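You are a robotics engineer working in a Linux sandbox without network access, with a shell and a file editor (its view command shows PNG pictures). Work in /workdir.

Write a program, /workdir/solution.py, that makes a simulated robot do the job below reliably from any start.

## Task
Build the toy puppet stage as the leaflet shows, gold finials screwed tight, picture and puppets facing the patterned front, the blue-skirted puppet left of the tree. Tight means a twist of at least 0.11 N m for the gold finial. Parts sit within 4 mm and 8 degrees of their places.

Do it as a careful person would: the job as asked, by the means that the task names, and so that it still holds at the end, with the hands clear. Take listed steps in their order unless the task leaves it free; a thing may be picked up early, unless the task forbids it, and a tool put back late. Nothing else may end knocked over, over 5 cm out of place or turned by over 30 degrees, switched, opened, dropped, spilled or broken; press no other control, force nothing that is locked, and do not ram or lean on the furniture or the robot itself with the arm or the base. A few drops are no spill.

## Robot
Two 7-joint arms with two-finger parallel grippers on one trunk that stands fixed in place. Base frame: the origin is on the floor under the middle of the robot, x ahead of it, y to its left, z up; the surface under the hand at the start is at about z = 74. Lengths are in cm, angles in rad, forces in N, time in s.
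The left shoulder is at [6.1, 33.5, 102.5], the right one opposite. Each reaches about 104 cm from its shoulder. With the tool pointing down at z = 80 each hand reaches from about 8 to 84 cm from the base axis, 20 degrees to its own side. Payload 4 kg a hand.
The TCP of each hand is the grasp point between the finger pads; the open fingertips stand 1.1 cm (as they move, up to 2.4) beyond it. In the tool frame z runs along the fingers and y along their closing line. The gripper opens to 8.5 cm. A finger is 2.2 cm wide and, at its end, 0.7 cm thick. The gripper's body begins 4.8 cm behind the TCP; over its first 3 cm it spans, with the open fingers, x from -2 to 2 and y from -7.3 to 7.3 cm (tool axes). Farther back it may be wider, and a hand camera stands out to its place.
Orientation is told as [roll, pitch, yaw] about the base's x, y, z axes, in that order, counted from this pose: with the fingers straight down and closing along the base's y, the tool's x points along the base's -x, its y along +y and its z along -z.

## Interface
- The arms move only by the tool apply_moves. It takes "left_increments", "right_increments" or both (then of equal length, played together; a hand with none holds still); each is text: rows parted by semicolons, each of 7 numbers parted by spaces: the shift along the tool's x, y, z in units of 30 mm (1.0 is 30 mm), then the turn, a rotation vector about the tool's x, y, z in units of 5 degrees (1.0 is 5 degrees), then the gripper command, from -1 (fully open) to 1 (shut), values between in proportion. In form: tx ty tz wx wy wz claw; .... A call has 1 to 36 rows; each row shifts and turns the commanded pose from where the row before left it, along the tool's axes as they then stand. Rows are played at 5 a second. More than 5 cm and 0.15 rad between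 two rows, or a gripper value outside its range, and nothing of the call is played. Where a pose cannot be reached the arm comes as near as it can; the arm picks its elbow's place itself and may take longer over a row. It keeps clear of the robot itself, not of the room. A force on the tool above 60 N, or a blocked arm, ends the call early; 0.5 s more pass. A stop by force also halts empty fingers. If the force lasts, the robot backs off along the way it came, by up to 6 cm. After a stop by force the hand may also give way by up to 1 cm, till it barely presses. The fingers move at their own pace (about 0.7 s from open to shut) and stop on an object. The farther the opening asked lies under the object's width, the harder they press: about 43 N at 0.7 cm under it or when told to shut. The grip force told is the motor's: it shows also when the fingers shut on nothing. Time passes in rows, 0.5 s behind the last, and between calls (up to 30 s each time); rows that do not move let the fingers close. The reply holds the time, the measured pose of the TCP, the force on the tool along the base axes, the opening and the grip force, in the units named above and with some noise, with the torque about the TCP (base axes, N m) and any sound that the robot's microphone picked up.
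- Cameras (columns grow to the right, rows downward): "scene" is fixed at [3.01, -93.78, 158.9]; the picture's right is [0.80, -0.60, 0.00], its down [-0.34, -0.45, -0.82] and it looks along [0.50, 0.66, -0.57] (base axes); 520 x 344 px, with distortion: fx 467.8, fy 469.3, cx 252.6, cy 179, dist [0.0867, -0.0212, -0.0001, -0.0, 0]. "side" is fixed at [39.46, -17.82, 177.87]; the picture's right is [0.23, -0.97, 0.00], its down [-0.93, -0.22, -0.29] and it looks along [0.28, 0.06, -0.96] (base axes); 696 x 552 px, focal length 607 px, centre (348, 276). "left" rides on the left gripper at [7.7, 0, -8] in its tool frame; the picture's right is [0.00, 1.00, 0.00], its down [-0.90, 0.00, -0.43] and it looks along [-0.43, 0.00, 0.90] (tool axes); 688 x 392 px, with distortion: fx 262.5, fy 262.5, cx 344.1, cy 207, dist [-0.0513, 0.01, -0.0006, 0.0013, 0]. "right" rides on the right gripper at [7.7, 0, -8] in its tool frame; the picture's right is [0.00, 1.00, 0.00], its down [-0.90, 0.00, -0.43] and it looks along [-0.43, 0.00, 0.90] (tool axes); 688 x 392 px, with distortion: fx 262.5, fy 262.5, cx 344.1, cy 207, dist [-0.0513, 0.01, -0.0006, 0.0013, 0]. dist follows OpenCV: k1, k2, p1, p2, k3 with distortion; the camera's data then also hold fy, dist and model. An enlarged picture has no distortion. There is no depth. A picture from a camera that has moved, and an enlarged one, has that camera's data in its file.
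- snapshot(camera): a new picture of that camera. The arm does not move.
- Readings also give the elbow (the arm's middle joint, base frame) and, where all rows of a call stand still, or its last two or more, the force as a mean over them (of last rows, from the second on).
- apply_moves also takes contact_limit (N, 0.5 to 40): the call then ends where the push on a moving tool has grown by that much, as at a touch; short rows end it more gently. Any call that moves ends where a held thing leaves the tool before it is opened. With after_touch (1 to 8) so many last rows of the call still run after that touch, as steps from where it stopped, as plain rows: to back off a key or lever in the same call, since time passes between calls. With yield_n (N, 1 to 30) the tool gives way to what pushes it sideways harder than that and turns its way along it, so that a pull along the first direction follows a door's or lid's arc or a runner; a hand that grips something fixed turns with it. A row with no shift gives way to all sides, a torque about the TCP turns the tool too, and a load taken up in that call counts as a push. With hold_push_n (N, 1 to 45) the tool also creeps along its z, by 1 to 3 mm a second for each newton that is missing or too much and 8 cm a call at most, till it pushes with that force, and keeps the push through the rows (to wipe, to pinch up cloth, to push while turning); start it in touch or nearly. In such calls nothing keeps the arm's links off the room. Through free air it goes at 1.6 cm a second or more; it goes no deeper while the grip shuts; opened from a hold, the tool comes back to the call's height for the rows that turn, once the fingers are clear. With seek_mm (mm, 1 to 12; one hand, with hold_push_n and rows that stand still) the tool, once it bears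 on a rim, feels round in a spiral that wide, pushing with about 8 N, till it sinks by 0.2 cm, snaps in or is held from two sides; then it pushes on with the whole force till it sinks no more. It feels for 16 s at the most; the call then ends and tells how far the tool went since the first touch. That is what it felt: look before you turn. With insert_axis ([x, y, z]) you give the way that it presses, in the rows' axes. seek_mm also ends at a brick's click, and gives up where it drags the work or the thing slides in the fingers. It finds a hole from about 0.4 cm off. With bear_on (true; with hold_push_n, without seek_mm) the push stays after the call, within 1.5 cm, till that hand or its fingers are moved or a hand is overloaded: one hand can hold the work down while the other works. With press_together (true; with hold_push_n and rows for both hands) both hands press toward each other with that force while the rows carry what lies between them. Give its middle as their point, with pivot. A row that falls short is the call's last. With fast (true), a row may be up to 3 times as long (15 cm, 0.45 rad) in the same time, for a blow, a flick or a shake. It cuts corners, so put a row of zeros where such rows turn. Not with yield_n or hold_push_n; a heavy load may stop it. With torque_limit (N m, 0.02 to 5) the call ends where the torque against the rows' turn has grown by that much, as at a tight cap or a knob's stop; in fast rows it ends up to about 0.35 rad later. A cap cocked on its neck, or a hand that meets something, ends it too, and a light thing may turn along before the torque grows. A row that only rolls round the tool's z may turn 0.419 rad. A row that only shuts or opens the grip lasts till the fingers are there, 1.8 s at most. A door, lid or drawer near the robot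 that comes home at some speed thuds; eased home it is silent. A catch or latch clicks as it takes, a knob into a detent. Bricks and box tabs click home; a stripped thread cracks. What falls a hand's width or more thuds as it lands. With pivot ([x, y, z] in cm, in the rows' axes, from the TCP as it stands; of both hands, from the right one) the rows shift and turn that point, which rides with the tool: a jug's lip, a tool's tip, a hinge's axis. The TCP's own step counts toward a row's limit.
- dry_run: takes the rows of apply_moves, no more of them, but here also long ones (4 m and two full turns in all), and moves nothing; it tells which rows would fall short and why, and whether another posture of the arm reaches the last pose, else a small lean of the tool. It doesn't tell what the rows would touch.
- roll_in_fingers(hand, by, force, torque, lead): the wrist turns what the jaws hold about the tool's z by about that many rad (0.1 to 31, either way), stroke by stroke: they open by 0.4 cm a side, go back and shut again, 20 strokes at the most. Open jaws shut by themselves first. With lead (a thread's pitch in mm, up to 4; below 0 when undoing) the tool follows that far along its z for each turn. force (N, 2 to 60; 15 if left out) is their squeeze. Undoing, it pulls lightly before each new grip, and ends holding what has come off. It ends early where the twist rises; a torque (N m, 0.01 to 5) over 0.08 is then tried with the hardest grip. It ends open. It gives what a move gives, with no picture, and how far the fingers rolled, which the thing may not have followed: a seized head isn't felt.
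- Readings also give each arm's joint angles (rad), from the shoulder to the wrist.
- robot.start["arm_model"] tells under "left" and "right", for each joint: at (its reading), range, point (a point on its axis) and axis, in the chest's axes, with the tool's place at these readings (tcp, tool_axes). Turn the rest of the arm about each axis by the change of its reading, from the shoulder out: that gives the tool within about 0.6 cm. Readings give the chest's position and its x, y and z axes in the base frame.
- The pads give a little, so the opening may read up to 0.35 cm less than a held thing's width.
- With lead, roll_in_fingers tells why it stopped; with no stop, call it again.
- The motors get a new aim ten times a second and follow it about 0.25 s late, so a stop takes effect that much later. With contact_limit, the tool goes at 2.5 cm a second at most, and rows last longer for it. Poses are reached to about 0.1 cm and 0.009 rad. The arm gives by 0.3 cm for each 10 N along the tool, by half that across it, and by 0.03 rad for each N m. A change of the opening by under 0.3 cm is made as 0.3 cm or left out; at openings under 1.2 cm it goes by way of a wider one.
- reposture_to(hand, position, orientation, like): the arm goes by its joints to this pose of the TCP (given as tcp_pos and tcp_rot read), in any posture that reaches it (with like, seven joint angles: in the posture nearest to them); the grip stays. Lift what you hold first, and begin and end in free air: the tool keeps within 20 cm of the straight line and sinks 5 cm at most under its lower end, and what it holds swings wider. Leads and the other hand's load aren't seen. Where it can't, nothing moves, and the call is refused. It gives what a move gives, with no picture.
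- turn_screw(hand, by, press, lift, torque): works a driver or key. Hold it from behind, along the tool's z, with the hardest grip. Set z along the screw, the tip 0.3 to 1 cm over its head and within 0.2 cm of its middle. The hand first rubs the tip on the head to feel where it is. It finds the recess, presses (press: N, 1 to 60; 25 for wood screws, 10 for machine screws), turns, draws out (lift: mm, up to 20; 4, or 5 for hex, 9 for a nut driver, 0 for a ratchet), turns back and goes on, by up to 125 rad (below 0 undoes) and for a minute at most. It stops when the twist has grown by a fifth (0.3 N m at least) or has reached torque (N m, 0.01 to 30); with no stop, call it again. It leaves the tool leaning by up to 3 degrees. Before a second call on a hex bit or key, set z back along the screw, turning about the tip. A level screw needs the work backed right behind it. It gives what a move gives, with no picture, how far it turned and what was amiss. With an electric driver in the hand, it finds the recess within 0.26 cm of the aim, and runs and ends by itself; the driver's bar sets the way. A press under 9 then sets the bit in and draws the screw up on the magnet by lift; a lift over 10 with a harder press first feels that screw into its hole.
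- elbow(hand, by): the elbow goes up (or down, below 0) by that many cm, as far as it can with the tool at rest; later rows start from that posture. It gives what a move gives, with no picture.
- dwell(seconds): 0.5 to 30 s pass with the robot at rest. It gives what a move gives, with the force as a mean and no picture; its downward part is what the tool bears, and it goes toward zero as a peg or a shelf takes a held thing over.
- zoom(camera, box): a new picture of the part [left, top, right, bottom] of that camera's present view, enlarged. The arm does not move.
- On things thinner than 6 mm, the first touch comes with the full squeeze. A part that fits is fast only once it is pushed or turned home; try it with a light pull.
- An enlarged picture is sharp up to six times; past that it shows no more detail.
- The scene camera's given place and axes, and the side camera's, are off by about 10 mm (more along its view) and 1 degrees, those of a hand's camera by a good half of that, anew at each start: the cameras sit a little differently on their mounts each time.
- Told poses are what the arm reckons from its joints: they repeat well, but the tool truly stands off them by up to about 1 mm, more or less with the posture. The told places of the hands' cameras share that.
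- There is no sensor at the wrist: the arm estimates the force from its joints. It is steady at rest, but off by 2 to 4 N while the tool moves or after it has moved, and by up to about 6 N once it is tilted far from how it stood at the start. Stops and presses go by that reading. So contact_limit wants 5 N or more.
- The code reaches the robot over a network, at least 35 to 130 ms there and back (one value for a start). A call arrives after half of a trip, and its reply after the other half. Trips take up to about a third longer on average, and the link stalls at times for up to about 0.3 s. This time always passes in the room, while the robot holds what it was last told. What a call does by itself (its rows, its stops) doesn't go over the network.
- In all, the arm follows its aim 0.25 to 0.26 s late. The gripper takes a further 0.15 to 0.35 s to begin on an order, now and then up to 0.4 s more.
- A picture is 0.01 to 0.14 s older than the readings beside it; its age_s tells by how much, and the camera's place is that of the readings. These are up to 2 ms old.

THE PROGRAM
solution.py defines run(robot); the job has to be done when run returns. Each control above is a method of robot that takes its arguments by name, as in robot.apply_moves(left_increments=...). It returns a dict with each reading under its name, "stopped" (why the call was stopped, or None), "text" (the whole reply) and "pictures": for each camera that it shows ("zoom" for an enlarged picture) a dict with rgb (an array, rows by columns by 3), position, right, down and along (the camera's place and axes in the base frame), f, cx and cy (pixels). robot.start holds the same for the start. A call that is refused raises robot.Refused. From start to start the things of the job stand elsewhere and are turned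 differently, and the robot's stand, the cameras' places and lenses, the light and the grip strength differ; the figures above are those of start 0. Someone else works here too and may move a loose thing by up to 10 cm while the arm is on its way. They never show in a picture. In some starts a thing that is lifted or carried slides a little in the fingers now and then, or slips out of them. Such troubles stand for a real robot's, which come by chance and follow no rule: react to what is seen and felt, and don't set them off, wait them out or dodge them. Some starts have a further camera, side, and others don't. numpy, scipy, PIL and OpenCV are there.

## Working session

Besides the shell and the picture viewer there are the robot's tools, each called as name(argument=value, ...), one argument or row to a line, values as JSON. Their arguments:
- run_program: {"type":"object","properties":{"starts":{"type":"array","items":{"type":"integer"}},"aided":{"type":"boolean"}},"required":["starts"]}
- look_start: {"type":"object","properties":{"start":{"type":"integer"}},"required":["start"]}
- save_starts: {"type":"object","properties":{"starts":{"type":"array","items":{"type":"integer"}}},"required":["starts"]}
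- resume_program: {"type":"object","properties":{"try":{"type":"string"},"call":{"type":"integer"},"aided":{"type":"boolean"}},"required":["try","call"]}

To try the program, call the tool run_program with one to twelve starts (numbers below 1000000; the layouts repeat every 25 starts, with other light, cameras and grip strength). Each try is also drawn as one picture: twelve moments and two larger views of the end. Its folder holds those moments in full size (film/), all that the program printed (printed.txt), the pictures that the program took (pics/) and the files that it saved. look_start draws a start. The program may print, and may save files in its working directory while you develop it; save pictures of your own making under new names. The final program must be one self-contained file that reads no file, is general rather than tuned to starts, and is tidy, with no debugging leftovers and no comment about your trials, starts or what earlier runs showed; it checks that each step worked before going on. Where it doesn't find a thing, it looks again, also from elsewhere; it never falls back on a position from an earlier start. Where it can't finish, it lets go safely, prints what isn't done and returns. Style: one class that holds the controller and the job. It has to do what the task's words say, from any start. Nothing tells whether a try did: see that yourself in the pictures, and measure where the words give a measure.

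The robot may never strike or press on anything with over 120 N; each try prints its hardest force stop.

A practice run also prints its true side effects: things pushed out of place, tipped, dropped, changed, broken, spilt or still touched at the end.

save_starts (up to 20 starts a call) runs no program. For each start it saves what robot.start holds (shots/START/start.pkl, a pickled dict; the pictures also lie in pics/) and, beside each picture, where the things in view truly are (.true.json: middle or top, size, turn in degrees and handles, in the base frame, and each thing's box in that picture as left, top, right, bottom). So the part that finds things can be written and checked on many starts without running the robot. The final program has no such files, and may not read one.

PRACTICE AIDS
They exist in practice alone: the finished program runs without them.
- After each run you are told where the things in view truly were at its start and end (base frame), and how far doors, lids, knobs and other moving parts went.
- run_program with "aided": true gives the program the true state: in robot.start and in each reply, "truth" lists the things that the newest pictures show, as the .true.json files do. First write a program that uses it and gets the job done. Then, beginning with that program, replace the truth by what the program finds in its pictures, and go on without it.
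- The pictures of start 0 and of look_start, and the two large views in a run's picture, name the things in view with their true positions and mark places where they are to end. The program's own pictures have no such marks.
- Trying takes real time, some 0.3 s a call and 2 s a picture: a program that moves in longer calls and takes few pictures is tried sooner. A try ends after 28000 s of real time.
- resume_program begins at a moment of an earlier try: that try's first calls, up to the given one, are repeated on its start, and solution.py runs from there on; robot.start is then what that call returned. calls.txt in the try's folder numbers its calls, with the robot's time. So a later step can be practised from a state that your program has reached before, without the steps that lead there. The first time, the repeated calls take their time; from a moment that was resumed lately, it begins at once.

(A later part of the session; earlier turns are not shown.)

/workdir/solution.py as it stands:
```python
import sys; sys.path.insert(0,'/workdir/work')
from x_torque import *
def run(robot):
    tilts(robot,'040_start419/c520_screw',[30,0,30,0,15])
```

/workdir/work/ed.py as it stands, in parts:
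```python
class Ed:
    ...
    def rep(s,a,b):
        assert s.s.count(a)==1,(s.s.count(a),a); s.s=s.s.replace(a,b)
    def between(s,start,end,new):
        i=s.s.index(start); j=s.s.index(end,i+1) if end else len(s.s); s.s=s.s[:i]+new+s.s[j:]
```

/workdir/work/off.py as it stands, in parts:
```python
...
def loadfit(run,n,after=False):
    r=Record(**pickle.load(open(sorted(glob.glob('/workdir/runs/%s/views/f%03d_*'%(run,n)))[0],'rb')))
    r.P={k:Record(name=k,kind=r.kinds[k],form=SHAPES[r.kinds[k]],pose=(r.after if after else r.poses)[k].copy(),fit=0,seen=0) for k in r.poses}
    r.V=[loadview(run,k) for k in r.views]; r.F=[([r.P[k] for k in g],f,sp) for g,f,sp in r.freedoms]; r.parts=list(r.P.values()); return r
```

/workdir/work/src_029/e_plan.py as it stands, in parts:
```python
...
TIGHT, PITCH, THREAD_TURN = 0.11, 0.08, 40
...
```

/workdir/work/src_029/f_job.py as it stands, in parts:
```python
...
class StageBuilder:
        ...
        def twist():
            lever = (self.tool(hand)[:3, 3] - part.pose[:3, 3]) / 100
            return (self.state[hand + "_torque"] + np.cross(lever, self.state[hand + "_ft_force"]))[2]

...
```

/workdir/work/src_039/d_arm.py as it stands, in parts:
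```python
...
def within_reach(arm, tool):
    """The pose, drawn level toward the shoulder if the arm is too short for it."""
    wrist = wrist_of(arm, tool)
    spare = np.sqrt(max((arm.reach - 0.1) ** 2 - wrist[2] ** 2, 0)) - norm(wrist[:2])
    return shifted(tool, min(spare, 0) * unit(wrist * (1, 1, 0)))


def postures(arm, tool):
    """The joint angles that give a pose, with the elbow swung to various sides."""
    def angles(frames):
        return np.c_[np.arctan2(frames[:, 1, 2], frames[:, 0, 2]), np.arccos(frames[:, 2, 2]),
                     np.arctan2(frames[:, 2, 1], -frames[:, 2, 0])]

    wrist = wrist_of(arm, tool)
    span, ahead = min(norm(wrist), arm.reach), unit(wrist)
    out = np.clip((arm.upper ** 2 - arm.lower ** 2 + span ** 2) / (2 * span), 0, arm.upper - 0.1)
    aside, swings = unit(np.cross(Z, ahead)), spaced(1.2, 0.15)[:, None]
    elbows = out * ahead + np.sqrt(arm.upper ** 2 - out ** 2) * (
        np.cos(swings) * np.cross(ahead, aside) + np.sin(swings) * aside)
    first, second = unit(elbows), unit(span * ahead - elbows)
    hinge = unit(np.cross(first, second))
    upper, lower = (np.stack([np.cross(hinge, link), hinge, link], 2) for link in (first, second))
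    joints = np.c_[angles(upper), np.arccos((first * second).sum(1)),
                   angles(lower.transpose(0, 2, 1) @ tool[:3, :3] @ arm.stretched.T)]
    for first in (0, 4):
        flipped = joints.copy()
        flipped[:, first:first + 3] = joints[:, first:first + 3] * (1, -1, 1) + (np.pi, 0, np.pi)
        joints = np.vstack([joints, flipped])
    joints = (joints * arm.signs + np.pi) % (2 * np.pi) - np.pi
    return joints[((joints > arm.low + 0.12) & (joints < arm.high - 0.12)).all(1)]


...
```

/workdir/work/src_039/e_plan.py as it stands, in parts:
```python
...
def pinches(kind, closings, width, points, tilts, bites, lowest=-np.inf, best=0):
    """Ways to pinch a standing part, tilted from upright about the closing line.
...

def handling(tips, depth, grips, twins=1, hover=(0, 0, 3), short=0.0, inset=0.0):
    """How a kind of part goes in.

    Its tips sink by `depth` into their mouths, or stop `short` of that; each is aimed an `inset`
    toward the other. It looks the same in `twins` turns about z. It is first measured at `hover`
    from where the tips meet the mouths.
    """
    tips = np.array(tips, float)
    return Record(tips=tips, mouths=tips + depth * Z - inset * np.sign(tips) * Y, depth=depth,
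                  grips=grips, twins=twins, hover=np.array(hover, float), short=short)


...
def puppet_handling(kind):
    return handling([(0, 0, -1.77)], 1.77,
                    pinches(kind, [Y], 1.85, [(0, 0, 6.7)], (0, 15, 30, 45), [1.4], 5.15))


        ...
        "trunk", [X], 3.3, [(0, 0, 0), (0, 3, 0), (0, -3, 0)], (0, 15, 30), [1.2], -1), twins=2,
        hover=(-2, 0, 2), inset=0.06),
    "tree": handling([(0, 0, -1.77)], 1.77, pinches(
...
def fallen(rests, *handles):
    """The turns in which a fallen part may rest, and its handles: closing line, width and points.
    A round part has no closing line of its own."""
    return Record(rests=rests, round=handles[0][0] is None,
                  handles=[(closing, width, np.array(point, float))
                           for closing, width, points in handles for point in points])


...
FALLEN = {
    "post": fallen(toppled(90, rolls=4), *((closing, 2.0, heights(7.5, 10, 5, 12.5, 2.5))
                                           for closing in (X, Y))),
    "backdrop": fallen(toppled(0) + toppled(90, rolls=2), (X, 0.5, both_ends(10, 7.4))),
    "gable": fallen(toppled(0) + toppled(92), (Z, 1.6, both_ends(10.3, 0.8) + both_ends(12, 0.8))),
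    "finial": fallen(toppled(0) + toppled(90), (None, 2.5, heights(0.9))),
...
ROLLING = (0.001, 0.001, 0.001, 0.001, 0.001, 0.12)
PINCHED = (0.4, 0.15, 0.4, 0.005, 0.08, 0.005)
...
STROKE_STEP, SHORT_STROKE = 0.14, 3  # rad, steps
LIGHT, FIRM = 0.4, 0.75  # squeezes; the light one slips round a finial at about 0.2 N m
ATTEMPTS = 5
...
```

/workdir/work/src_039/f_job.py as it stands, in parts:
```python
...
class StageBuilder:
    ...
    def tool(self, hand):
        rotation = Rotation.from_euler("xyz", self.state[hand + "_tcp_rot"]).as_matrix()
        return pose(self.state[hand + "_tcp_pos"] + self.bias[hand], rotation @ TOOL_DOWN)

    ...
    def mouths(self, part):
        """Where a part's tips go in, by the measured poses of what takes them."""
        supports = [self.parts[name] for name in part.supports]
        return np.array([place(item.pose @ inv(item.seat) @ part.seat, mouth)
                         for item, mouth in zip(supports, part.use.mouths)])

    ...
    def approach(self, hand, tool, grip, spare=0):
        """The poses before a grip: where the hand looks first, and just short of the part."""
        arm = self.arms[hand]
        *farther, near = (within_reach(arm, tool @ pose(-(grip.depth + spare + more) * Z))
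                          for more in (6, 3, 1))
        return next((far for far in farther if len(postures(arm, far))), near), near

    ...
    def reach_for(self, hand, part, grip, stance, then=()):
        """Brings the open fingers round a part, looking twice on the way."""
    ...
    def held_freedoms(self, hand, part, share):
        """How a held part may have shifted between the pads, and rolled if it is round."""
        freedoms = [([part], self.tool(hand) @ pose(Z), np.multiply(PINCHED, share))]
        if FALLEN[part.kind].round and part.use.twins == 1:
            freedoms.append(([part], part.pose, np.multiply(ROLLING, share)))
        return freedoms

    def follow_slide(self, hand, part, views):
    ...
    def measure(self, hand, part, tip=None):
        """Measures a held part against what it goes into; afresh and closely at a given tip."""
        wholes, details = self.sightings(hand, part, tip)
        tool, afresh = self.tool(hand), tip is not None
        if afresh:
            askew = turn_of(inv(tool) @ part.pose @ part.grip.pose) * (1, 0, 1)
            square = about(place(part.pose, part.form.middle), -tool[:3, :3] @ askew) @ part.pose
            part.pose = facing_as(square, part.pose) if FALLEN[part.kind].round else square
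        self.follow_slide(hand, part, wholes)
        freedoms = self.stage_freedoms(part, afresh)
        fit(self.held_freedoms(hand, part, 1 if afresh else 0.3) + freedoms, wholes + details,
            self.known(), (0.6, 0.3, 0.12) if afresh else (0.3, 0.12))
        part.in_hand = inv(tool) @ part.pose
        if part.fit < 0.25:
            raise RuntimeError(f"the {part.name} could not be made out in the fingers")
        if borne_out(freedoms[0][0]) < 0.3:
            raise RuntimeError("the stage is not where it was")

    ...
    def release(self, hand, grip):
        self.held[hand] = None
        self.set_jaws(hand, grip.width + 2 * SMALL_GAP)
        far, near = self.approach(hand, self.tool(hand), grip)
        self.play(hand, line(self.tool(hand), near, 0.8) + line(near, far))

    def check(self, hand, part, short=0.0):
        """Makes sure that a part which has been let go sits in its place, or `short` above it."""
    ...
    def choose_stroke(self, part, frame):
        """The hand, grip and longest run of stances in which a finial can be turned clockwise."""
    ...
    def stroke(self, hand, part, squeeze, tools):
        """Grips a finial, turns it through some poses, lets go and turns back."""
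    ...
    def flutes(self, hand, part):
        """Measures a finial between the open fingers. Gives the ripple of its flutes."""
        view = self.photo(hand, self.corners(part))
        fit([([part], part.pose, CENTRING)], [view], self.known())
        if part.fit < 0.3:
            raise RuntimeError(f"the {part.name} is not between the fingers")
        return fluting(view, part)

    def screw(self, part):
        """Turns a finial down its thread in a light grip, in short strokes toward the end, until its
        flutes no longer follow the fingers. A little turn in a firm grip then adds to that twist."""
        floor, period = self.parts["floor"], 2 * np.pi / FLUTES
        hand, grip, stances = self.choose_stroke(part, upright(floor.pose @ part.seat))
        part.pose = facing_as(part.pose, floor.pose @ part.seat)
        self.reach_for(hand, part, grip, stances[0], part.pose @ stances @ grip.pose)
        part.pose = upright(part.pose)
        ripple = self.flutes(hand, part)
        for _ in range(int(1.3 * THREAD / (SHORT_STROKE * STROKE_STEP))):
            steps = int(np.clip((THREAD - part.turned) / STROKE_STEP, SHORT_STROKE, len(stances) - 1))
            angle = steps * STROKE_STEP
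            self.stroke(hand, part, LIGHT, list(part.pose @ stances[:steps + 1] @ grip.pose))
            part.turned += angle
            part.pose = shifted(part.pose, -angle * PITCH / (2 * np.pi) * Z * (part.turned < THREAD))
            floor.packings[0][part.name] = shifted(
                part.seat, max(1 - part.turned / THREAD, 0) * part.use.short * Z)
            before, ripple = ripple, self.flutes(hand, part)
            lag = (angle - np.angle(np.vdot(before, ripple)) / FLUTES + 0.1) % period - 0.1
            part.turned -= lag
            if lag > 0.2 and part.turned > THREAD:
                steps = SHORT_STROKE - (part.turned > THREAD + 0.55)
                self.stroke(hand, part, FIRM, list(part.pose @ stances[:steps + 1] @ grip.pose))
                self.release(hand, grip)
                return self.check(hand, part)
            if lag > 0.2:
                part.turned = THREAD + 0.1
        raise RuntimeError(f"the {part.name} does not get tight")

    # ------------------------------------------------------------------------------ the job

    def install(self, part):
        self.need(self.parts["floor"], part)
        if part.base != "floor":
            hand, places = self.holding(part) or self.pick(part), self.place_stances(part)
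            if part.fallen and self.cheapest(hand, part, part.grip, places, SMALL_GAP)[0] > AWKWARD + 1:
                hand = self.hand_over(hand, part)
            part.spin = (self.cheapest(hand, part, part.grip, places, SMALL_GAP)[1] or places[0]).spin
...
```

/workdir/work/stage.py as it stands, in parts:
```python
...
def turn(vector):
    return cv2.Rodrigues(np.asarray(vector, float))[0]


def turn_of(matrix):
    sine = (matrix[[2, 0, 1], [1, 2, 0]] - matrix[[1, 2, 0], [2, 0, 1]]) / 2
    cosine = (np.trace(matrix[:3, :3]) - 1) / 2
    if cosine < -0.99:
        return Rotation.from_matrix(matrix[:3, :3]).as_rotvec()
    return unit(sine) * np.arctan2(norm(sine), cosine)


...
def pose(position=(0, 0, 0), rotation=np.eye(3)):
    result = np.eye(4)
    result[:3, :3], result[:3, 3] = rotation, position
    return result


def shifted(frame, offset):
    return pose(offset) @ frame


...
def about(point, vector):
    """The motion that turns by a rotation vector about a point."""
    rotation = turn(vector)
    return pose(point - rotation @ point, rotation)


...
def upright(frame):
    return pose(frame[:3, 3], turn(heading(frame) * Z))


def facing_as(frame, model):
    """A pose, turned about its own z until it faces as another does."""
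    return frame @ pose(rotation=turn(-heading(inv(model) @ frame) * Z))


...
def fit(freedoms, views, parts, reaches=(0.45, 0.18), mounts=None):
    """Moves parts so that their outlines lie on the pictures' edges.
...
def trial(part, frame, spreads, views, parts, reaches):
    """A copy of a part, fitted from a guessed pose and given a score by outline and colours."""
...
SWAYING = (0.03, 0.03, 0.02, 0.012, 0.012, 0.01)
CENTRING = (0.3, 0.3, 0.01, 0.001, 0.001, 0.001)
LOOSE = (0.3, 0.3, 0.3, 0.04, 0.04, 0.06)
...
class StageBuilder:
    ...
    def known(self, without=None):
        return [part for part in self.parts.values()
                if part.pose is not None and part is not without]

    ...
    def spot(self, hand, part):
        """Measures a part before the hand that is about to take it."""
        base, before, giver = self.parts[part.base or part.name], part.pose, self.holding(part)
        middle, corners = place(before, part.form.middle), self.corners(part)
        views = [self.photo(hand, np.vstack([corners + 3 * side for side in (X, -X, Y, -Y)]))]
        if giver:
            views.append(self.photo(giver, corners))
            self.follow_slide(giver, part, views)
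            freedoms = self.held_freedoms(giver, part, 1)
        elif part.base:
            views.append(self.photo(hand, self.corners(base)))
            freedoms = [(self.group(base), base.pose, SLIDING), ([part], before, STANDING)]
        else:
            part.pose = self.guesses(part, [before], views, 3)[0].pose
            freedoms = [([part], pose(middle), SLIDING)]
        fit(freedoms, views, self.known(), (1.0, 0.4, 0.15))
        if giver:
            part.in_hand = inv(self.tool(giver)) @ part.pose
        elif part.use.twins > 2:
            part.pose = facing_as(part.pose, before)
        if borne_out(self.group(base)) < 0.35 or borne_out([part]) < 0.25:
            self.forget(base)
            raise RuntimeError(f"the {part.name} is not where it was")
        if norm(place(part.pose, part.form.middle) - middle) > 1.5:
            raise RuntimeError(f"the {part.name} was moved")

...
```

```bash
cd /workdir/work; export OMP_NUM_THREADS=1 OPENBLAS_NUM_THREADS=1; python - <<'E'
from ed import Ed
with Ed('src/d_arm.py') as e:
    e.rep('''def postures(arm, tool):''','''def leant_back(arm, tool):
    """The pose, tilted about the TCP toward the shoulder if the arm is too short for it."""
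    pull = within_reach(arm, tool)[:3, 3] - tool[:3, 3]
    return within_reach(arm, about(tool[:3, 3], np.cross(pull, tool[:3, 2]) / arm.hand) @ tool)


def postures(arm, tool):''')
with Ed('src/e_plan.py') as e:
    e.rep('''def handling(tips, depth, grips, twins=1, hover=(0, 0, 3), short=0.0, inset=0.0):''','''def handling(tips, depth, grips, twins=1, hover=(0, 0, 3), short=0.0, inset=0.0, axles=()):''')
    e.rep('''    from where the tips meet the mouths.
''','''    from where the tips meet the mouths. Between the pads it may roll about the z of its `axles`.
''')
    e.rep('''hover=np.array(hover, float), short=short)''','''hover=np.array(hover, float), short=short, axles=axles)''')
    e.rep('''    return handling([(0, 0, -1.77)], 1.77,
                    pinches(kind, [Y], 1.85, [(0, 0, 6.7)], (0, 15, 30, 45), [1.4], 5.15))''','''    return handling([(0, 0, -1.77)], 1.77, pinches(
        kind, [Y], 1.85, [(0, 0, 6.7)], (0, 15, 30, 45), [1.4], 5.15), axles=[np.eye(4)])''')
    e.rep('''        hover=(-2, 0, 2), inset=0.06),''','''        hover=(-2, 0, 2), inset=0.06, axles=[pose(rotation=turn(np.pi / 2 * X))]),''')
    e.rep('''    return Record(rests=rests, round=handles[0][0] is None,
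                  handles=[(closing, width, np.array(point, float))
                           for closing, width, points in handles for point in points])''','''    return Record(rests=rests, handles=[(closing, width, np.array(point, float))
                                        for closing, width, points in handles for point in points])''')
    e.rep("at about 0.2 N m","at about 0.15 N m")
with Ed('src/f_job.py') as e:
    e.rep('''        *farther, near = (within_reach(arm, tool @ pose(-(grip.depth + spare + more) * Z))''','''        *farther, near = (leant_back(arm, tool @ pose(-(grip.depth + spare + more) * Z))''')
    e.rep('''        freedoms = [([part], self.tool(hand) @ pose(Z), np.multiply(PINCHED, share))]
        if FALLEN[part.kind].round and part.use.twins == 1:
            freedoms.append(([part], part.pose, np.multiply(ROLLING, share)))
        return freedoms
''','''        return [([part], self.tool(hand) @ pose(Z), np.multiply(PINCHED, share)),
                *(([part], part.pose @ axle, np.multiply(ROLLING, share)) for axle in part.use.axles)]
''')
    e.rep('''            part.pose = facing_as(square, part.pose) if FALLEN[part.kind].round else square
''','''            for axle in part.use.axles:
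                square = facing_as(square @ axle, part.pose @ axle) @ inv(axle)
            part.pose = square
''')
    e.between('''        """Turns a finial down its thread in a light grip''','''    # ------------------------------------------------------------------------------ the job''','''        """Turns a finial down its thread in a light grip, in short strokes toward the end, until its
        flutes no longer follow the fingers. A little turn in a firm grip then adds to that twist."""
        floor, period = self.parts["floor"], 2 * np.pi / FLUTES
        hand, grip, stances = self.choose_stroke(part, upright(floor.pose @ part.seat))
        part.pose = facing_as(part.pose, floor.pose @ part.seat)
        self.reach_for(hand, part, grip, stances[0], part.pose @ stances @ grip.pose)
        part.pose = upright(part.pose)
        ripple, slips = self.flutes(hand, part), 0
        for _ in range(int(1.3 * THREAD / (SHORT_STROKE * STROKE_STEP))):
            shortest = SHORT_STROKE - (slips > 0 and part.turned > THREAD + 0.55)
            steps = int(np.clip((THREAD - part.turned) / STROKE_STEP, shortest, len(stances) - 1))
            angle = steps * STROKE_STEP
            self.stroke(hand, part, FIRM if slips else LIGHT,
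                        list(part.pose @ stances[:steps + 1] @ grip.pose))
            part.turned += angle
            part.pose = shifted(part.pose, -angle * PITCH / (2 * np.pi) * Z * (part.turned < THREAD))
            floor.packings[0][part.name] = shifted(
                part.seat, max(1 - part.turned / THREAD, 0) * part.use.short * Z)
            before, ripple = ripple, self.flutes(hand, part)
            lag = (angle - np.angle(np.vdot(before, ripple)) / FLUTES + 0.1) % period - 0.1
            part.turned -= lag
            if slips and (lag < 0.2 or slips > 1):
                self.release(hand, grip)
                return self.check(hand, part)
            if lag > 0.2:
                slips += part.turned > THREAD
                part.turned = max(part.turned, THREAD + 0.1)
        raise RuntimeError(f"the {part.name} does not get tight")

''')
E
grep -n "\.round\b" src/*.py; cat tight.py; python tight.py 040; grep -h "flutes\|stroke" ../runs/040_start419/log.txt | grep -v fit/ | tail -32
```

```text
src/a_geometry.py:147:        _, distinct = np.unique(hull.equations.round(5) + 0.0, axis=0, return_index=True)
src/a_geometry.py:161:        skin=skin[np.unique((skin / 0.7).round(), axis=0, return_index=True)[1]],
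src/f_job.py:71:        _, spread = np.unique((balls[:, :3] / 4).round(), axis=0, return_index=True)
import re,sys,glob
for d in sorted(glob.glob('/workdir/runs/%s_start*'%sys.argv[1])):
    L=open(d+'/log.txt').read().split('\n'); out=[]
    for name in('right finial','left finial'):
        ys=[(int(m.group(1)),float(m.group(2)),float(m.group(3))) for l in L if 'flutes' in l and name in l for m in [re.search(r'turned (-?\d+).*TRUE z ([\d.]+) yaw (-?[\d.]+)',l)] if m]
        if ys: out.append('%s set %.0f: '%(name[0],ys[0][2])+' '.join('%d/%.0f'%(t,(y-ys[0][2]+180)%360-180) for t,z,y in ys if t>-30)+' z%.1f'%ys[-1][1])
    print(d[-7:],' | '.join(out))
tart412 
tart413 r set 142: 0/10 23/-14 49/-38 71/-42 z94.4 | l set -74: -2/1 22/-14 37/-32 56/-33 z94.4
tart414 r set 164: 0/8 21/-14 46/-28 z94.4 | l set -116: -8/9 15/-14 38/-16 z94.5
tart415 r set 88: -8/8 16/-16 39/-24 z94.4 | l set 180: -7/8 16/-15 39/-18 z94.4
tart416 r set 66: -2/13 19/-11 45/-32 65/-40 z94.4 | l set 128: -3/2 20/-11 34/-27 49/-27 z94.5
tart417 r set -68: -1/8 23/-14 45/-30 61/-31 z94.5 | l set -41: -5/5 19/-19 42/-27 z94.4
tart418 r set 148: -1/0 25/-19 40/-27 z94.4 | l set -142: -6/10 16/-10 36/-11 z94.5
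tart419 r set 156: -8/16 15/-7 38/-26 56/-35 z94.4 | l set -51: -10/5 14/-13 31/-19 z94.4
tart420 r set 140: -2/7 20/-16 45/-28 z94.4 | l set -36: -3/4 18/-15 39/-27 z94.5
tart421 r set -76: -7/14 15/-8 38/-25 55/-28 z94.4 | l set -53: -4/4 19/-14 37/-29 52/-30 z94.4
tart422 r set -21: 0/0 25/-23 47/-28 z94.4 | l set -43: -3/2 21/-21 45/-34 58/-35 z94.4
tart423 r set 6: -5/5 19/-14 37/-31 55/-32 z94.4 | l set -129: -5/11 14/-4 29/-16 z94.5
575  843.0    flutes left left finial turned -1562 phase 10.8 coh 0.85 TRUE z 94.8 yaw 70.0
579  854.1    stroke left left finial sq 0.40 angle 120 force [-0.4, -0.7, -1.5]
580  854.1    flutes left left finial turned -1443 phase 11.7 coh 0.87 TRUE z 94.8 yaw -50.0
584  865.3    stroke left left finial sq 0.40 angle 120 force [-0.1, -0.9, -0.2]
585  865.3    flutes left left finial turned -1323 phase 10.3 coh 0.84 TRUE z 94.7 yaw -169.0
589  876.6    stroke left left finial sq 0.40 angle 120 force [-0.3, -0.4, -0.5]
590  876.6    flutes left left finial turned -1205 phase 12.4 coh 0.73 TRUE z 94.7 yaw 71.0
594  887.9    stroke left left finial sq 0.40 angle 120 force [-1.1, -0.9, 0.4]
595  887.9    flutes left left finial turned -1085 phase 12.4 coh 0.85 TRUE z 94.7 yaw -50.0
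600  899.8    stroke left left finial sq 0.40 angle 120 force [-0.9, -1.0, -0.6]
601  899.8    flutes left left finial turned -964 phase 11.2 coh 0.85 TRUE z 94.7 yaw -169.0
606  911.8    stroke left left finial sq 0.40 angle 120 force [-0.4, -0.8, -0.5]
607  911.8    flutes left left finial turned -845 phase 10.8 coh 0.84 TRUE z 94.6 yaw 71.0
611  923.1    stroke left left finial sq 0.40 angle 120 force [-0.3, -0.9, 0.3]
612  923.1    flutes left left finial turned -726 phase 12.5 coh 0.87 TRUE z 94.6 yaw -49.0
617  935.2    stroke left left finial sq 0.40 angle 120 force [-1.4, -0.2, -1.6]
618  935.2    flutes left left finial turned -606 phase 9.7 coh 0.81 TRUE z 94.6 yaw -167.0
622  946.4    stroke left left finial sq 0.40 angle 120 force [0.4, -1.1, -0.4]
623  946.4    flutes left left finial turned -488 phase 11.5 coh 0.88 TRUE z 94.6 yaw 73.0
627  957.5    stroke left left finial sq 0.40 angle 120 force [0.4, -0.2, -0.8]
628  957.5    flutes left left finial turned -368 phase 12.4 coh 0.82 TRUE z 94.5 yaw -47.0
632  968.5    stroke left left finial sq 0.40 angle 120 force [-0.3, -1.9, -0.9]
633  968.5    flutes left left finial turned -248 phase 9.9 coh 0.77 TRUE z 94.5 yaw -166.0
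638  980.4    stroke left left finial sq 0.40 angle 120 force [1.3, -1.4, -0.4]
639  980.4    flutes left left finial turned -130 phase 11.7 coh 0.83 TRUE z 94.5 yaw 74.0
644  992.7    stroke left left finial sq 0.40 angle 120 force [-1.2, -0.2, -1.6]
645  992.7    flutes left left finial turned -10 phase 12.3 coh 0.80 TRUE z 94.5 yaw -46.0
650 1000.2    stroke left left finial sq 0.40 angle 24 force [-0.3, -0.8, -0.8]
651 1000.2    flutes left left finial turned 14 phase 17.4 coh 0.86 TRUE z 94.5 yaw -64.0
655 1006.3    stroke left left finial sq 0.40 angle 24 force [-0.3, -1.7, -0.6]
656 1006.3    flutes left left finial turned 31 phase 6.0 coh 0.96 TRUE z 94.4 yaw -70.0
660 1012.4    stroke left left finial sq 0.75 angle 24 force [-0.5, -2.2, -1.7]
```

```bash
cd /workdir/work; export OMP_NUM_THREADS=1 OPENBLAS_NUM_THREADS=1; grep -n "fit/spot backdrop\|TROUBLE" ../runs/040_start412/log.txt; cat > t17.py <<'E'
from off import *
TIP=(0.1,0.1,0.02,0.03,0.03,0.02)
def go(run,n):
    r=loadfit(run,n)
    if len(r.F)<2 or len(r.F[1][0])>1 or r.F[1][2][0]>.05: return
    p=r.F[1][0][0]; fit(r.F,r.V,r.parts,*r.args); T0=p.pose.copy(); f0=p.fit
    s=''
    for lean in (0,-.06,.06):
        g=trial(p,T0@pose(rotation=turn(lean*Y)),(T0,TIP),r.V,r.parts,(0.6,0.3,.15))
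        s+=' | %.2f %.2f %s'%(g.score,g.fit,np.degrees(turn_of(inv(T0)@g.pose)).round(1))
    print(run,n,p.name,'%.2f'%f0,s,flush=True)
for run in ('040_start412','040_start413','040_start414'):
    for f in sorted(glob.glob('/workdir/runs/%s/views/f*_spot*'%run)):
        go(run,int(f.split('/')[-1][1:].split('_')[0]))
E
python t17.py
```

```text
113:129  164.6    fit/spot backdrop: fit 0.82 seen 105 moved [ 0.01  0.55 -0.04] [-0.1  0.1  0.7] err [-0.07  0.45 -0.05] yaw -0 tilt 0/0
115:132  166.8    fit/spot backdrop: fit 0.76 seen 78 moved [-0.03 -0.03 -0.03] [-0.1  0.1  0.1] err [-0.09  0.42 -0.08] yaw -0 tilt 0/0
118:135  170.9  TROUBLE the fingers met something on the way to the backdrop reach_for<grasp<pick<install<persist
138:162  202.9    fit/spot backdrop: fit 0.36 seen 114 moved [ 0.32 -0.4  -0.01] [-0.1 -0.2  0.8] err [-0.55  0.14 -0.01] yaw 0 tilt 0/3
140:165  205.3    fit/spot backdrop: fit 0.79 seen 109 moved [ 0.52 -0.    0.05] [ 0.1  1.4 -1. ] err [-0.03  0.14  0.03] yaw -1 tilt 1/3
143:168  209.9  TROUBLE the fingers met something on the way to the backdrop reach_for<grasp<pick<install<persist
163:194  232.4    fit/spot backdrop: fit 0.29 seen 105 moved [ 0.4   0.24 -0.05] [-0.   0.1 -1.5] err [-0.5   0.41 -0.05] yaw -3 tilt 0/4
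165:197  234.7    fit/spot backdrop: fit 0.39 seen 112 moved [ 0.06 -0.04 -0.03] [-0.1  0.3  0.4] err [-0.45  0.37 -0.08] yaw -2 tilt 0/4
168:200  239.0  TROUBLE the fingers met something on the way to the backdrop reach_for<grasp<pick<install<persist
187:225  256.6    fit/spot backdrop: fit 0.29 seen 105 moved [ 0.27  0.14 -0.05] [-0.   0.1 -2.4] err [-0.44  0.42 -0.05] yaw -2 tilt 0/4
189:228  258.8    fit/spot backdrop: fit 0.38 seen 110 moved [ 0.07 -0.05 -0.03] [-0.1  0.2  0.5] err [-0.38  0.37 -0.08] yaw -2 tilt 0/4
192:231  263.1  TROUBLE the fingers met something on the way to the backdrop reach_for<grasp<pick<install<persist
212:256  280.6    fit/spot backdrop: fit 0.28 seen 106 moved [ 0.42 -0.13 -0.05] [-0.   0.1 -2.4] err [-0.46  0.41 -0.06] yaw -3 tilt 0/4
214:259  282.8    fit/spot backdrop: fit 0.29 seen 81 moved [ 0.05  0.   -0.03] [-0.1  0.3  0.3] err [-0.42  0.41 -0.08] yaw -2 tilt 0/4
217:262  287.2  TROUBLE the fingers met something on the way to the backdrop reach_for<grasp<pick<install<persist
040_start412 45 right post 0.79  | 1.58 0.79 [ 0.   0.1 -0.4] | 1.59 0.79 [ 0.  -0.4 -0.4] | 1.60 0.79 [ 0.   0.6 -0.4]
040_start412 48 right post 0.80  | 1.57 0.80 [-0.   0.4 -0.3] | 1.60 0.80 [-0.  -0.1 -0.3] | 1.55 0.80 [ 0.   0.8 -0.3]
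040_start412 85 left post 0.74  | 1.47 0.79 [0.  0.3 0.5] | 0.84 0.49 [ 0.1 -5.1 -0.1] | 1.33 0.59 [-0.   0.8  0.3]
040_start412 88 left post 0.76  | 1.56 0.78 [0.  0.4 0.5] | 0.86 0.45 [ 0.1 -2.9 -0.1] | 1.04 0.51 [-0.   1.4  0.3]
040_start412 129 backdrop 0.82  | 1.24 0.81 [-0.4  0.  -0.1] | 0.55 0.49 [-0.2 -3.9 -0. ] | 0.33 0.20 [0.6 4.4 1.1]
040_start412 132 backdrop 0.76  | 1.22 0.76 [-0.6  0.1 -0.1] | 0.37 0.46 [-0.5 -3.3  1.1] | 0.24 0.21 [-0.3  3.9 -1.2]
040_start412 162 backdrop 0.36  | 0.70 0.45 [ 5.5 -0.9  1.1] | 0.58 0.30 [-0.1 -4.3 -0.6] | 1.33 0.79 [ 0.5  3.2 -0.6]
040_start412 165 backdrop 0.78  | 1.30 0.80 [0.6 0.9 0.4] | 0.57 0.40 [ 1.  -3.7  0.8] | 1.34 0.80 [0.6 1.  0.4]
040_start412 194 backdrop 0.29  | 0.42 0.30 [ 1.3  0.7 -0.3] | 0.46 0.34 [ 0.3 -3.7 -1.5] | 1.30 0.84 [-0.9  3.7  1.9]
040_start412 197 backdrop 0.39  | 0.57 0.41 [-1.4 -0.2  0. ] | 0.19 0.26 [ 0.4 -3.8 -1.5] | 1.24 0.80 [-0.7  3.4  1.6]
040_start412 225 backdrop 0.29  | 0.42 0.30 [ 1.5  0.7 -0.4] | 0.51 0.35 [ 0.5 -3.7 -1.4] | 1.35 0.84 [-0.9  3.7  1.9]
040_start412 228 backdrop 0.38  | 0.59 0.41 [-1.6 -0.4  0.1] | 0.42 0.33 [ 0.3 -1.6 -1.6] | 1.19 0.79 [-0.8  3.3  1.6]
040_start412 256 backdrop 0.28  | 0.39 0.30 [ 1.7  0.9 -0.4] | 0.46 0.34 [ 0.7 -3.5 -1.5] | 1.35 0.84 [-0.9  3.8  1.9]
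040_start412 259 backdrop 0.29  | 0.40 0.31 [ 0.6  0.9 -0.4] | 0.37 0.30 [-0.3 -2.9 -0.6] | 1.22 0.79 [-1.   3.5  1.7]
040_start413 52 right post 0.77  | 1.42 0.77 [ 0.   0.  -0.5] | 1.49 0.77 [ 0.  -0.4 -0.5] | 1.44 0.77 [-0.   0.6 -0.5]
040_start413 55 right post 0.76  | 1.37 0.76 [-0.   0.5 -0.3] | 1.40 0.76 [-0.   0.1 -0.3] | 1.41 0.75 [-0.   1.  -0.3]
040_start413 93 left post 0.76  | 1.43 0.79 [-0.   0.3  0.5] | 1.34 0.64 [-0.   0.   0.4] | 1.41 0.75 [-0.   0.4  0.4]
040_start413 96 left post 0.76  | 1.44 0.77 [0.  0.2 0.5] | 0.83 0.45 [ 0.  -3.  -0.5] | 0.86 0.48 [-0.   1.9  0.6]
040_start413 138 backdrop 0.75  | 1.19 0.77 [ 1.8  0.3 -0.1] | 1.18 0.75 [ 0.   0.1 -0. ] | 0.57 0.39 [-0.   4.8 -0.1]
040_start413 141 backdrop 0.77  | 1.21 0.79 [ 2.   0.3 -0.1] | 0.61 0.30 [-1.  -4.4 -0.4] | 0.67 0.42 [-0.   3.3 -0. ]
040_start413 386 right finial 0.70  | 1.55 0.69 [-0.4  0.  -0.1] | 1.54 0.70 [-0.7 -2.9 -0.1] | 1.56 0.69 [-0.   3.2 -0.1]
040_start413 389 right finial 0.64  | 1.38 0.64 [-0.   0.1 -0.1] | 1.40 0.64 [-0.2 -3.1 -0.1] | 1.43 0.64 [ 0.3  3.3 -0.1]
040_start413 516 left finial 0.74  | 1.66 0.76 [ 0.9 -1.9  0. ] | 1.72 0.76 [ 0.1 -4.7 -0. ] | 1.66 0.74 [ 0.8  1.  -0. ]
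040_start413 519 left finial 0.77  | 1.69 0.78 [ 0.  -0.1  0. ] | 1.70 0.77 [-0.  -3.1  0. ] | 1.68 0.78 [-0.1  2.8 -0. ]
040_start413 656 right trestle 0.83  | 1.62 0.83 [-0.2 -0.1 -0. ] | 1.63 0.83 [-0.2 -0.4 -0. ] | 1.61 0.83 [-0.2  0.3 -0. ]
040_start413 659 right trestle 0.82  | 1.56 0.83 [-0.2 -0.3 -0.2] | 1.55 0.82 [-0.2 -0.6 -0.2] | 1.55 0.83 [-0.2 -0.1 -0.2]
040_start413 717 left trestle 0.72  | 1.51 0.80 [-0.2 -0.9 -0. ] | 1.52 0.80 [-0.2 -1.2 -0.1] | 1.51 0.80 [-0.2 -0.6 -0. ]
040_start413 720 left trestle 0.74  | 1.45 0.81 [-0.1 -0.8 -0.1] | 1.45 0.81 [-0.1 -1.1 -0.1] | 1.46 0.80 [-0.2 -0.6 -0.1]
040_start413 825 tree 0.70  | 1.60 0.76 [-1.3  0.1  0. ] | 1.61 0.77 [-2.2  0.1 -0. ] | 1.63 0.78 [-2.   0.5 -0.3]
040_start413 828 tree 0.71  | 1.53 0.77 [-2.3  0.1 -0.1] | 1.54 0.78 [-2.6  0.  -0.2] | 1.03 0.67 [ 0.5  2.  -3.4]
040_start413 866 blue puppet 0.70  | 1.30 0.71 [ 0.2 -0.3  0.1] | 1.29 0.71 [ 0.1 -0.6  0.1] | 1.29 0.70 [ 0.1 -0.2  0.1]
040_start413 869 blue puppet 0.67  | 1.26 0.68 [ 0.  -0.2 -0. ] | 1.25 0.67 [-0.  -0.5 -0.1] | 1.26 0.67 [ 0.  -0.  -0.1]
040_start413 911 red puppet 0.71  | 1.37 0.74 [ 0.6  0.3 -0. ] | 1.37 0.74 [ 0.6  0.2 -0.1] | 1.38 0.74 [ 0.6  0.5 -0. ]
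040_start413 914 red puppet 0.75  | 1.35 0.75 [ 0.5  0.2 -0. ] | 1.36 0.75 [ 0.4  0.  -0. ] | 1.37 0.75 [ 0.4  0.4 -0. ]
040_start414 50 right post 0.81  | 1.60 0.81 [ 0.   0.1 -0.2] | 1.59 0.81 [ 0.  -0.3 -0.2] | 1.64 0.80 [ 0.   0.6 -0.2]
040_start414 53 right post 0.82  | 1.57 0.82 [ 0.   0.4 -0.1] | 1.56 0.82 [ 0.  -0.  -0.1] | 1.58 0.81 [ 0.   0.9 -0.1]
040_start414 90 left post 0.72  | 1.51 0.80 [0.  0.7 0.3] | 1.13 0.57 [ 0.  -0.7  0.2] | 0.95 0.52 [-0.   2.8  0.1]
040_start414 93 left post 0.75  | 1.45 0.77 [0.  0.5 0.1] | 0.97 0.46 [-0.  -1.8  0.1] | 0.84 0.41 [-0.1  5.3 -0.5]
040_start414 134 backdrop 0.78  | 1.13 0.78 [-0. -0.  0.] | 1.16 0.78 [ 0.2 -0.2 -0. ] | 0.76 0.50 [-0.3  3.4  0. ]
040_start414 137 backdrop 0.75  | 1.20 0.75 [-0.  -0.   0.1] | 0.49 0.23 [-1.7 -6.1 -1.5] | 0.69 0.47 [-0.3  2.5 -0.1]
040_start414 325 right finial 0.70  | 1.61 0.70 [-0.1 -0.2  0. ] | 1.61 0.70 [-0.5 -3.  -0. ] | 1.59 0.69 [0.3 2.8 0.1]
040_start414 328 right finial 0.68  | 1.49 0.68 [0.4 0.2 0.1] | 1.52 0.68 [ 0.1 -3.   0. ] | 1.55 0.68 [-0.4  2.2 -0. ]
040_start414 450 left finial 0.75  | 1.64 0.75 [ 0.7 -0.7  0.1] | 1.63 0.76 [ 0.3 -3.6 -0. ] | 1.64 0.75 [0.8 1.6 0. ]
040_start414 453 left finial 0.78  | 1.71 0.78 [-0. -0. -0.] | 1.70 0.78 [-0. -3. -0.] | 1.72 0.78 [-0.  3. -0.]
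040_start414 583 right trestle 0.70  | 1.24 0.75 [-0.1 -2.8 -0. ] | 1.29 0.79 [-0.1 -2.  -0. ] | 1.21 0.70 [-0.1  0.4 -0. ]
040_start414 586 right trestle 0.76  | 1.22 0.76 [0.1 0.1 0.2] | 1.20 0.77 [ 0.  -1.7  0.1] | 1.14 0.76 [0.2 2.  0.3]
040_start414 636 left trestle 0.75  | 1.61 0.82 [-0.1 -0.9  0. ] | 1.61 0.82 [-0.1 -1.2  0. ] | 1.61 0.82 [-0.1 -0.6  0. ]
040_start414 639 left trestle 0.77  | 1.55 0.82 [-0.  -0.7 -0. ] | 1.58 0.82 [-0. -1. -0.] | 1.56 0.82 [-0.  -0.4 -0. ]
040_start414 744 tree 0.61  | 1.61 0.77 [-1.9 -0.2  0.1] | 1.58 0.74 [-1.5 -0.3  0.2] | 1.61 0.77 [-1.6  0.1  0.5]
040_start414 747 tree 0.67  | 1.63 0.80 [-1.1 -0.   0. ] | 1.62 0.79 [-1.1 -0.2 -0.1] | 1.61 0.78 [-1.8  0.2  0.2]
040_start414 781 blue puppet 0.72  | 1.29 0.75 [ 0.3 -0.4 -0. ] | 1.33 0.75 [ 0.4 -0.6  0. ] | 1.31 0.75 [ 0.3 -0.3 -0. ]
040_start414 784 blue puppet 0.74  | 1.33 0.75 [ 0.1 -0.3 -0.1] | 1.34 0.75 [ 0.1 -0.6 -0.1] | 1.32 0.74 [ 0.1 -0.1 -0.1]
040_start414 824 red puppet 0.70  | 1.24 0.72 [ 0.5 -0.1 -0.1] | 1.24 0.72 [ 0.5 -0.3 -0.1] | 1.23 0.72 [ 0.5  0.1 -0.1]
040_start414 827 red puppet 0.71  | 1.24 0.72 [ 0.3 -0.2 -0.1] | 1.23 0.72 [ 0.3 -0.4 -0.1] | 1.21 0.71 [ 0.4  0.1 -0.1]
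```

```bash
cd /workdir/work; export OMP_NUM_THREADS=1 OPENBLAS_NUM_THREADS=1; python - <<'E'
from ed import Ed
with Ed('src/e_plan.py') as e:
    e.rep('''CENTRING =''','''TIPPING = (0.1, 0.1, 0.02, 0.03, 0.03, 0.02)
CENTRING =''')
with Ed('src/f_job.py') as e:
    e.rep('''        fit(freedoms, views, self.known(), (1.0, 0.4, 0.15))
        if giver:
''','''        fit(freedoms, views, self.known(), (1.0, 0.4, 0.15))
        if part.base not in (None, "floor") and part.fit < 0.5:
            leans = [trial(part, part.pose @ pose(rotation=turn(lean * Y)), (part.pose, TIPPING),
                           views, self.known(), (0.6, 0.3, 0.15)) for lean in (0, -0.06, 0.06)]
            vars(part).update(vars(max(leans, key=lambda guess: guess.score)))
        if giver:
''')
E
sh mk.sh; awk 'length>104{print FILENAME": "FNR": "length}' stage.py; python -m pyflakes stage.py 2>&1 | head; python - <<'E'
import re
s=open('stage.py').read()
names=set(re.findall(r'^\s*def (\w+)',s,re.M))|set(re.findall(r'\b([A-Z][A-Z_]+)\b',s))
for n in sorted(names):
    if len(re.findall(r'\b'+n+r'\b',s))<2: print('unused',n)
E
(python mock.py "range(0,25,2)" > m0.txt 2>&1 &  python mock.py "range(1,25,2)" > m1.txt 2>&1; wait); cat m0.txt m1.txt
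```

```text
stage.py: 1735: 105
python3.13: No module named pyflakes
unused BORDER_REPLICATE
unused INTER_LINEAR
unused INTER_NEAREST
unused __init__
0 sim 1108 s, calls 424 pics 280 cpu 17 strain 2.6 elbows 6 reps 0 12  
2 sim 1174 s, calls 421 pics 270 cpu 19 strain 2.6 elbows 10 reps 4 12  
4 sim 1120 s, calls 423 pics 276 cpu 16 strain 2.5 elbows 12 reps 0 12  
6 sim 1449 s, calls 425 pics 282 cpu 18 strain 2.5 elbows 10 reps 22 12  
8 sim 1481 s, calls 424 pics 276 cpu 18 strain 2.6 elbows 7 reps 25 12  
10 sim 1163 s, calls 425 pics 276 cpu 18 strain 3.3 elbows 22 reps 0 12  
12 sim 1300 s, calls 425 pics 279 cpu 17 strain 3.3 elbows 8 reps 12 12  
14 sim 1124 s, calls 425 pics 281 cpu 18 strain 2.5 elbows 10 reps 0 12  
16 sim 1281 s, calls 424 pics 275 cpu 19 strain 3.3 elbows 6 reps 12 12  
18 sim 1117 s, calls 424 pics 279 cpu 18 strain 2.7 elbows 12 reps 0 12  
20 sim 1363 s, calls 423 pics 282 cpu 17 strain 2.6 elbows 14 reps 16 12  
22 sim 1113 s, calls 421 pics 273 cpu 19 strain 3.3 elbows 13 reps 0 12  
24 sim 1351 s, calls 423 pics 275 cpu 17 strain 2.6 elbows 7 reps 17 12  
1 sim 1325 s, calls 426 pics 275 cpu 19 strain 3.4 elbows 13 reps 13 12  
3 sim 1186 s, calls 420 pics 275 cpu 17 strain 2.9 elbows 15 reps 4 12  
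5 sim 1305 s, calls 429 pics 281 cpu 18 strain 2.5 elbows 8 reps 12 12  
7 sim 1079 s, calls 418 pics 283 cpu 17 strain 3.4 elbows 9 reps 0 12  
9 sim 1371 s, calls 423 pics 283 cpu 15 strain 2.5 elbows 12 reps 17 12  
11 sim 1152 s, calls 425 pics 272 cpu 17 strain 2.6 elbows 17 reps 0 12  
13 sim 1148 s, calls 428 pics 282 cpu 18 strain 3.1 elbows 12 reps 0 12  
15 sim 1395 s, calls 422 pics 273 cpu 19 strain 3.3 elbows 11 reps 20 12  
17 sim 1342 s, calls 419 pics 281 cpu 15 strain 2.5 elbows 8 reps 17 12  
19 sim 1481 s, calls 424 pics 278 cpu 19 strain 2.6 elbows 8 reps 24 12  
21 sim 1368 s, calls 425 pics 272 cpu 19 strain 3.3 elbows 12 reps 16 12  
23 sim 1373 s, calls 426 pics 279 cpu 18 strain 3.8 elbows 15 reps 15 12  
```

```bash
cd /workdir; sed -n 1735p work/stage.py; cp -r work/src work/src_047; cp work/stage.py solution.py
```

```text
            frames = [shifted(self.entry(part, spin), rise * Z) for rise in (use.short - use.depth, 0.8)]
```

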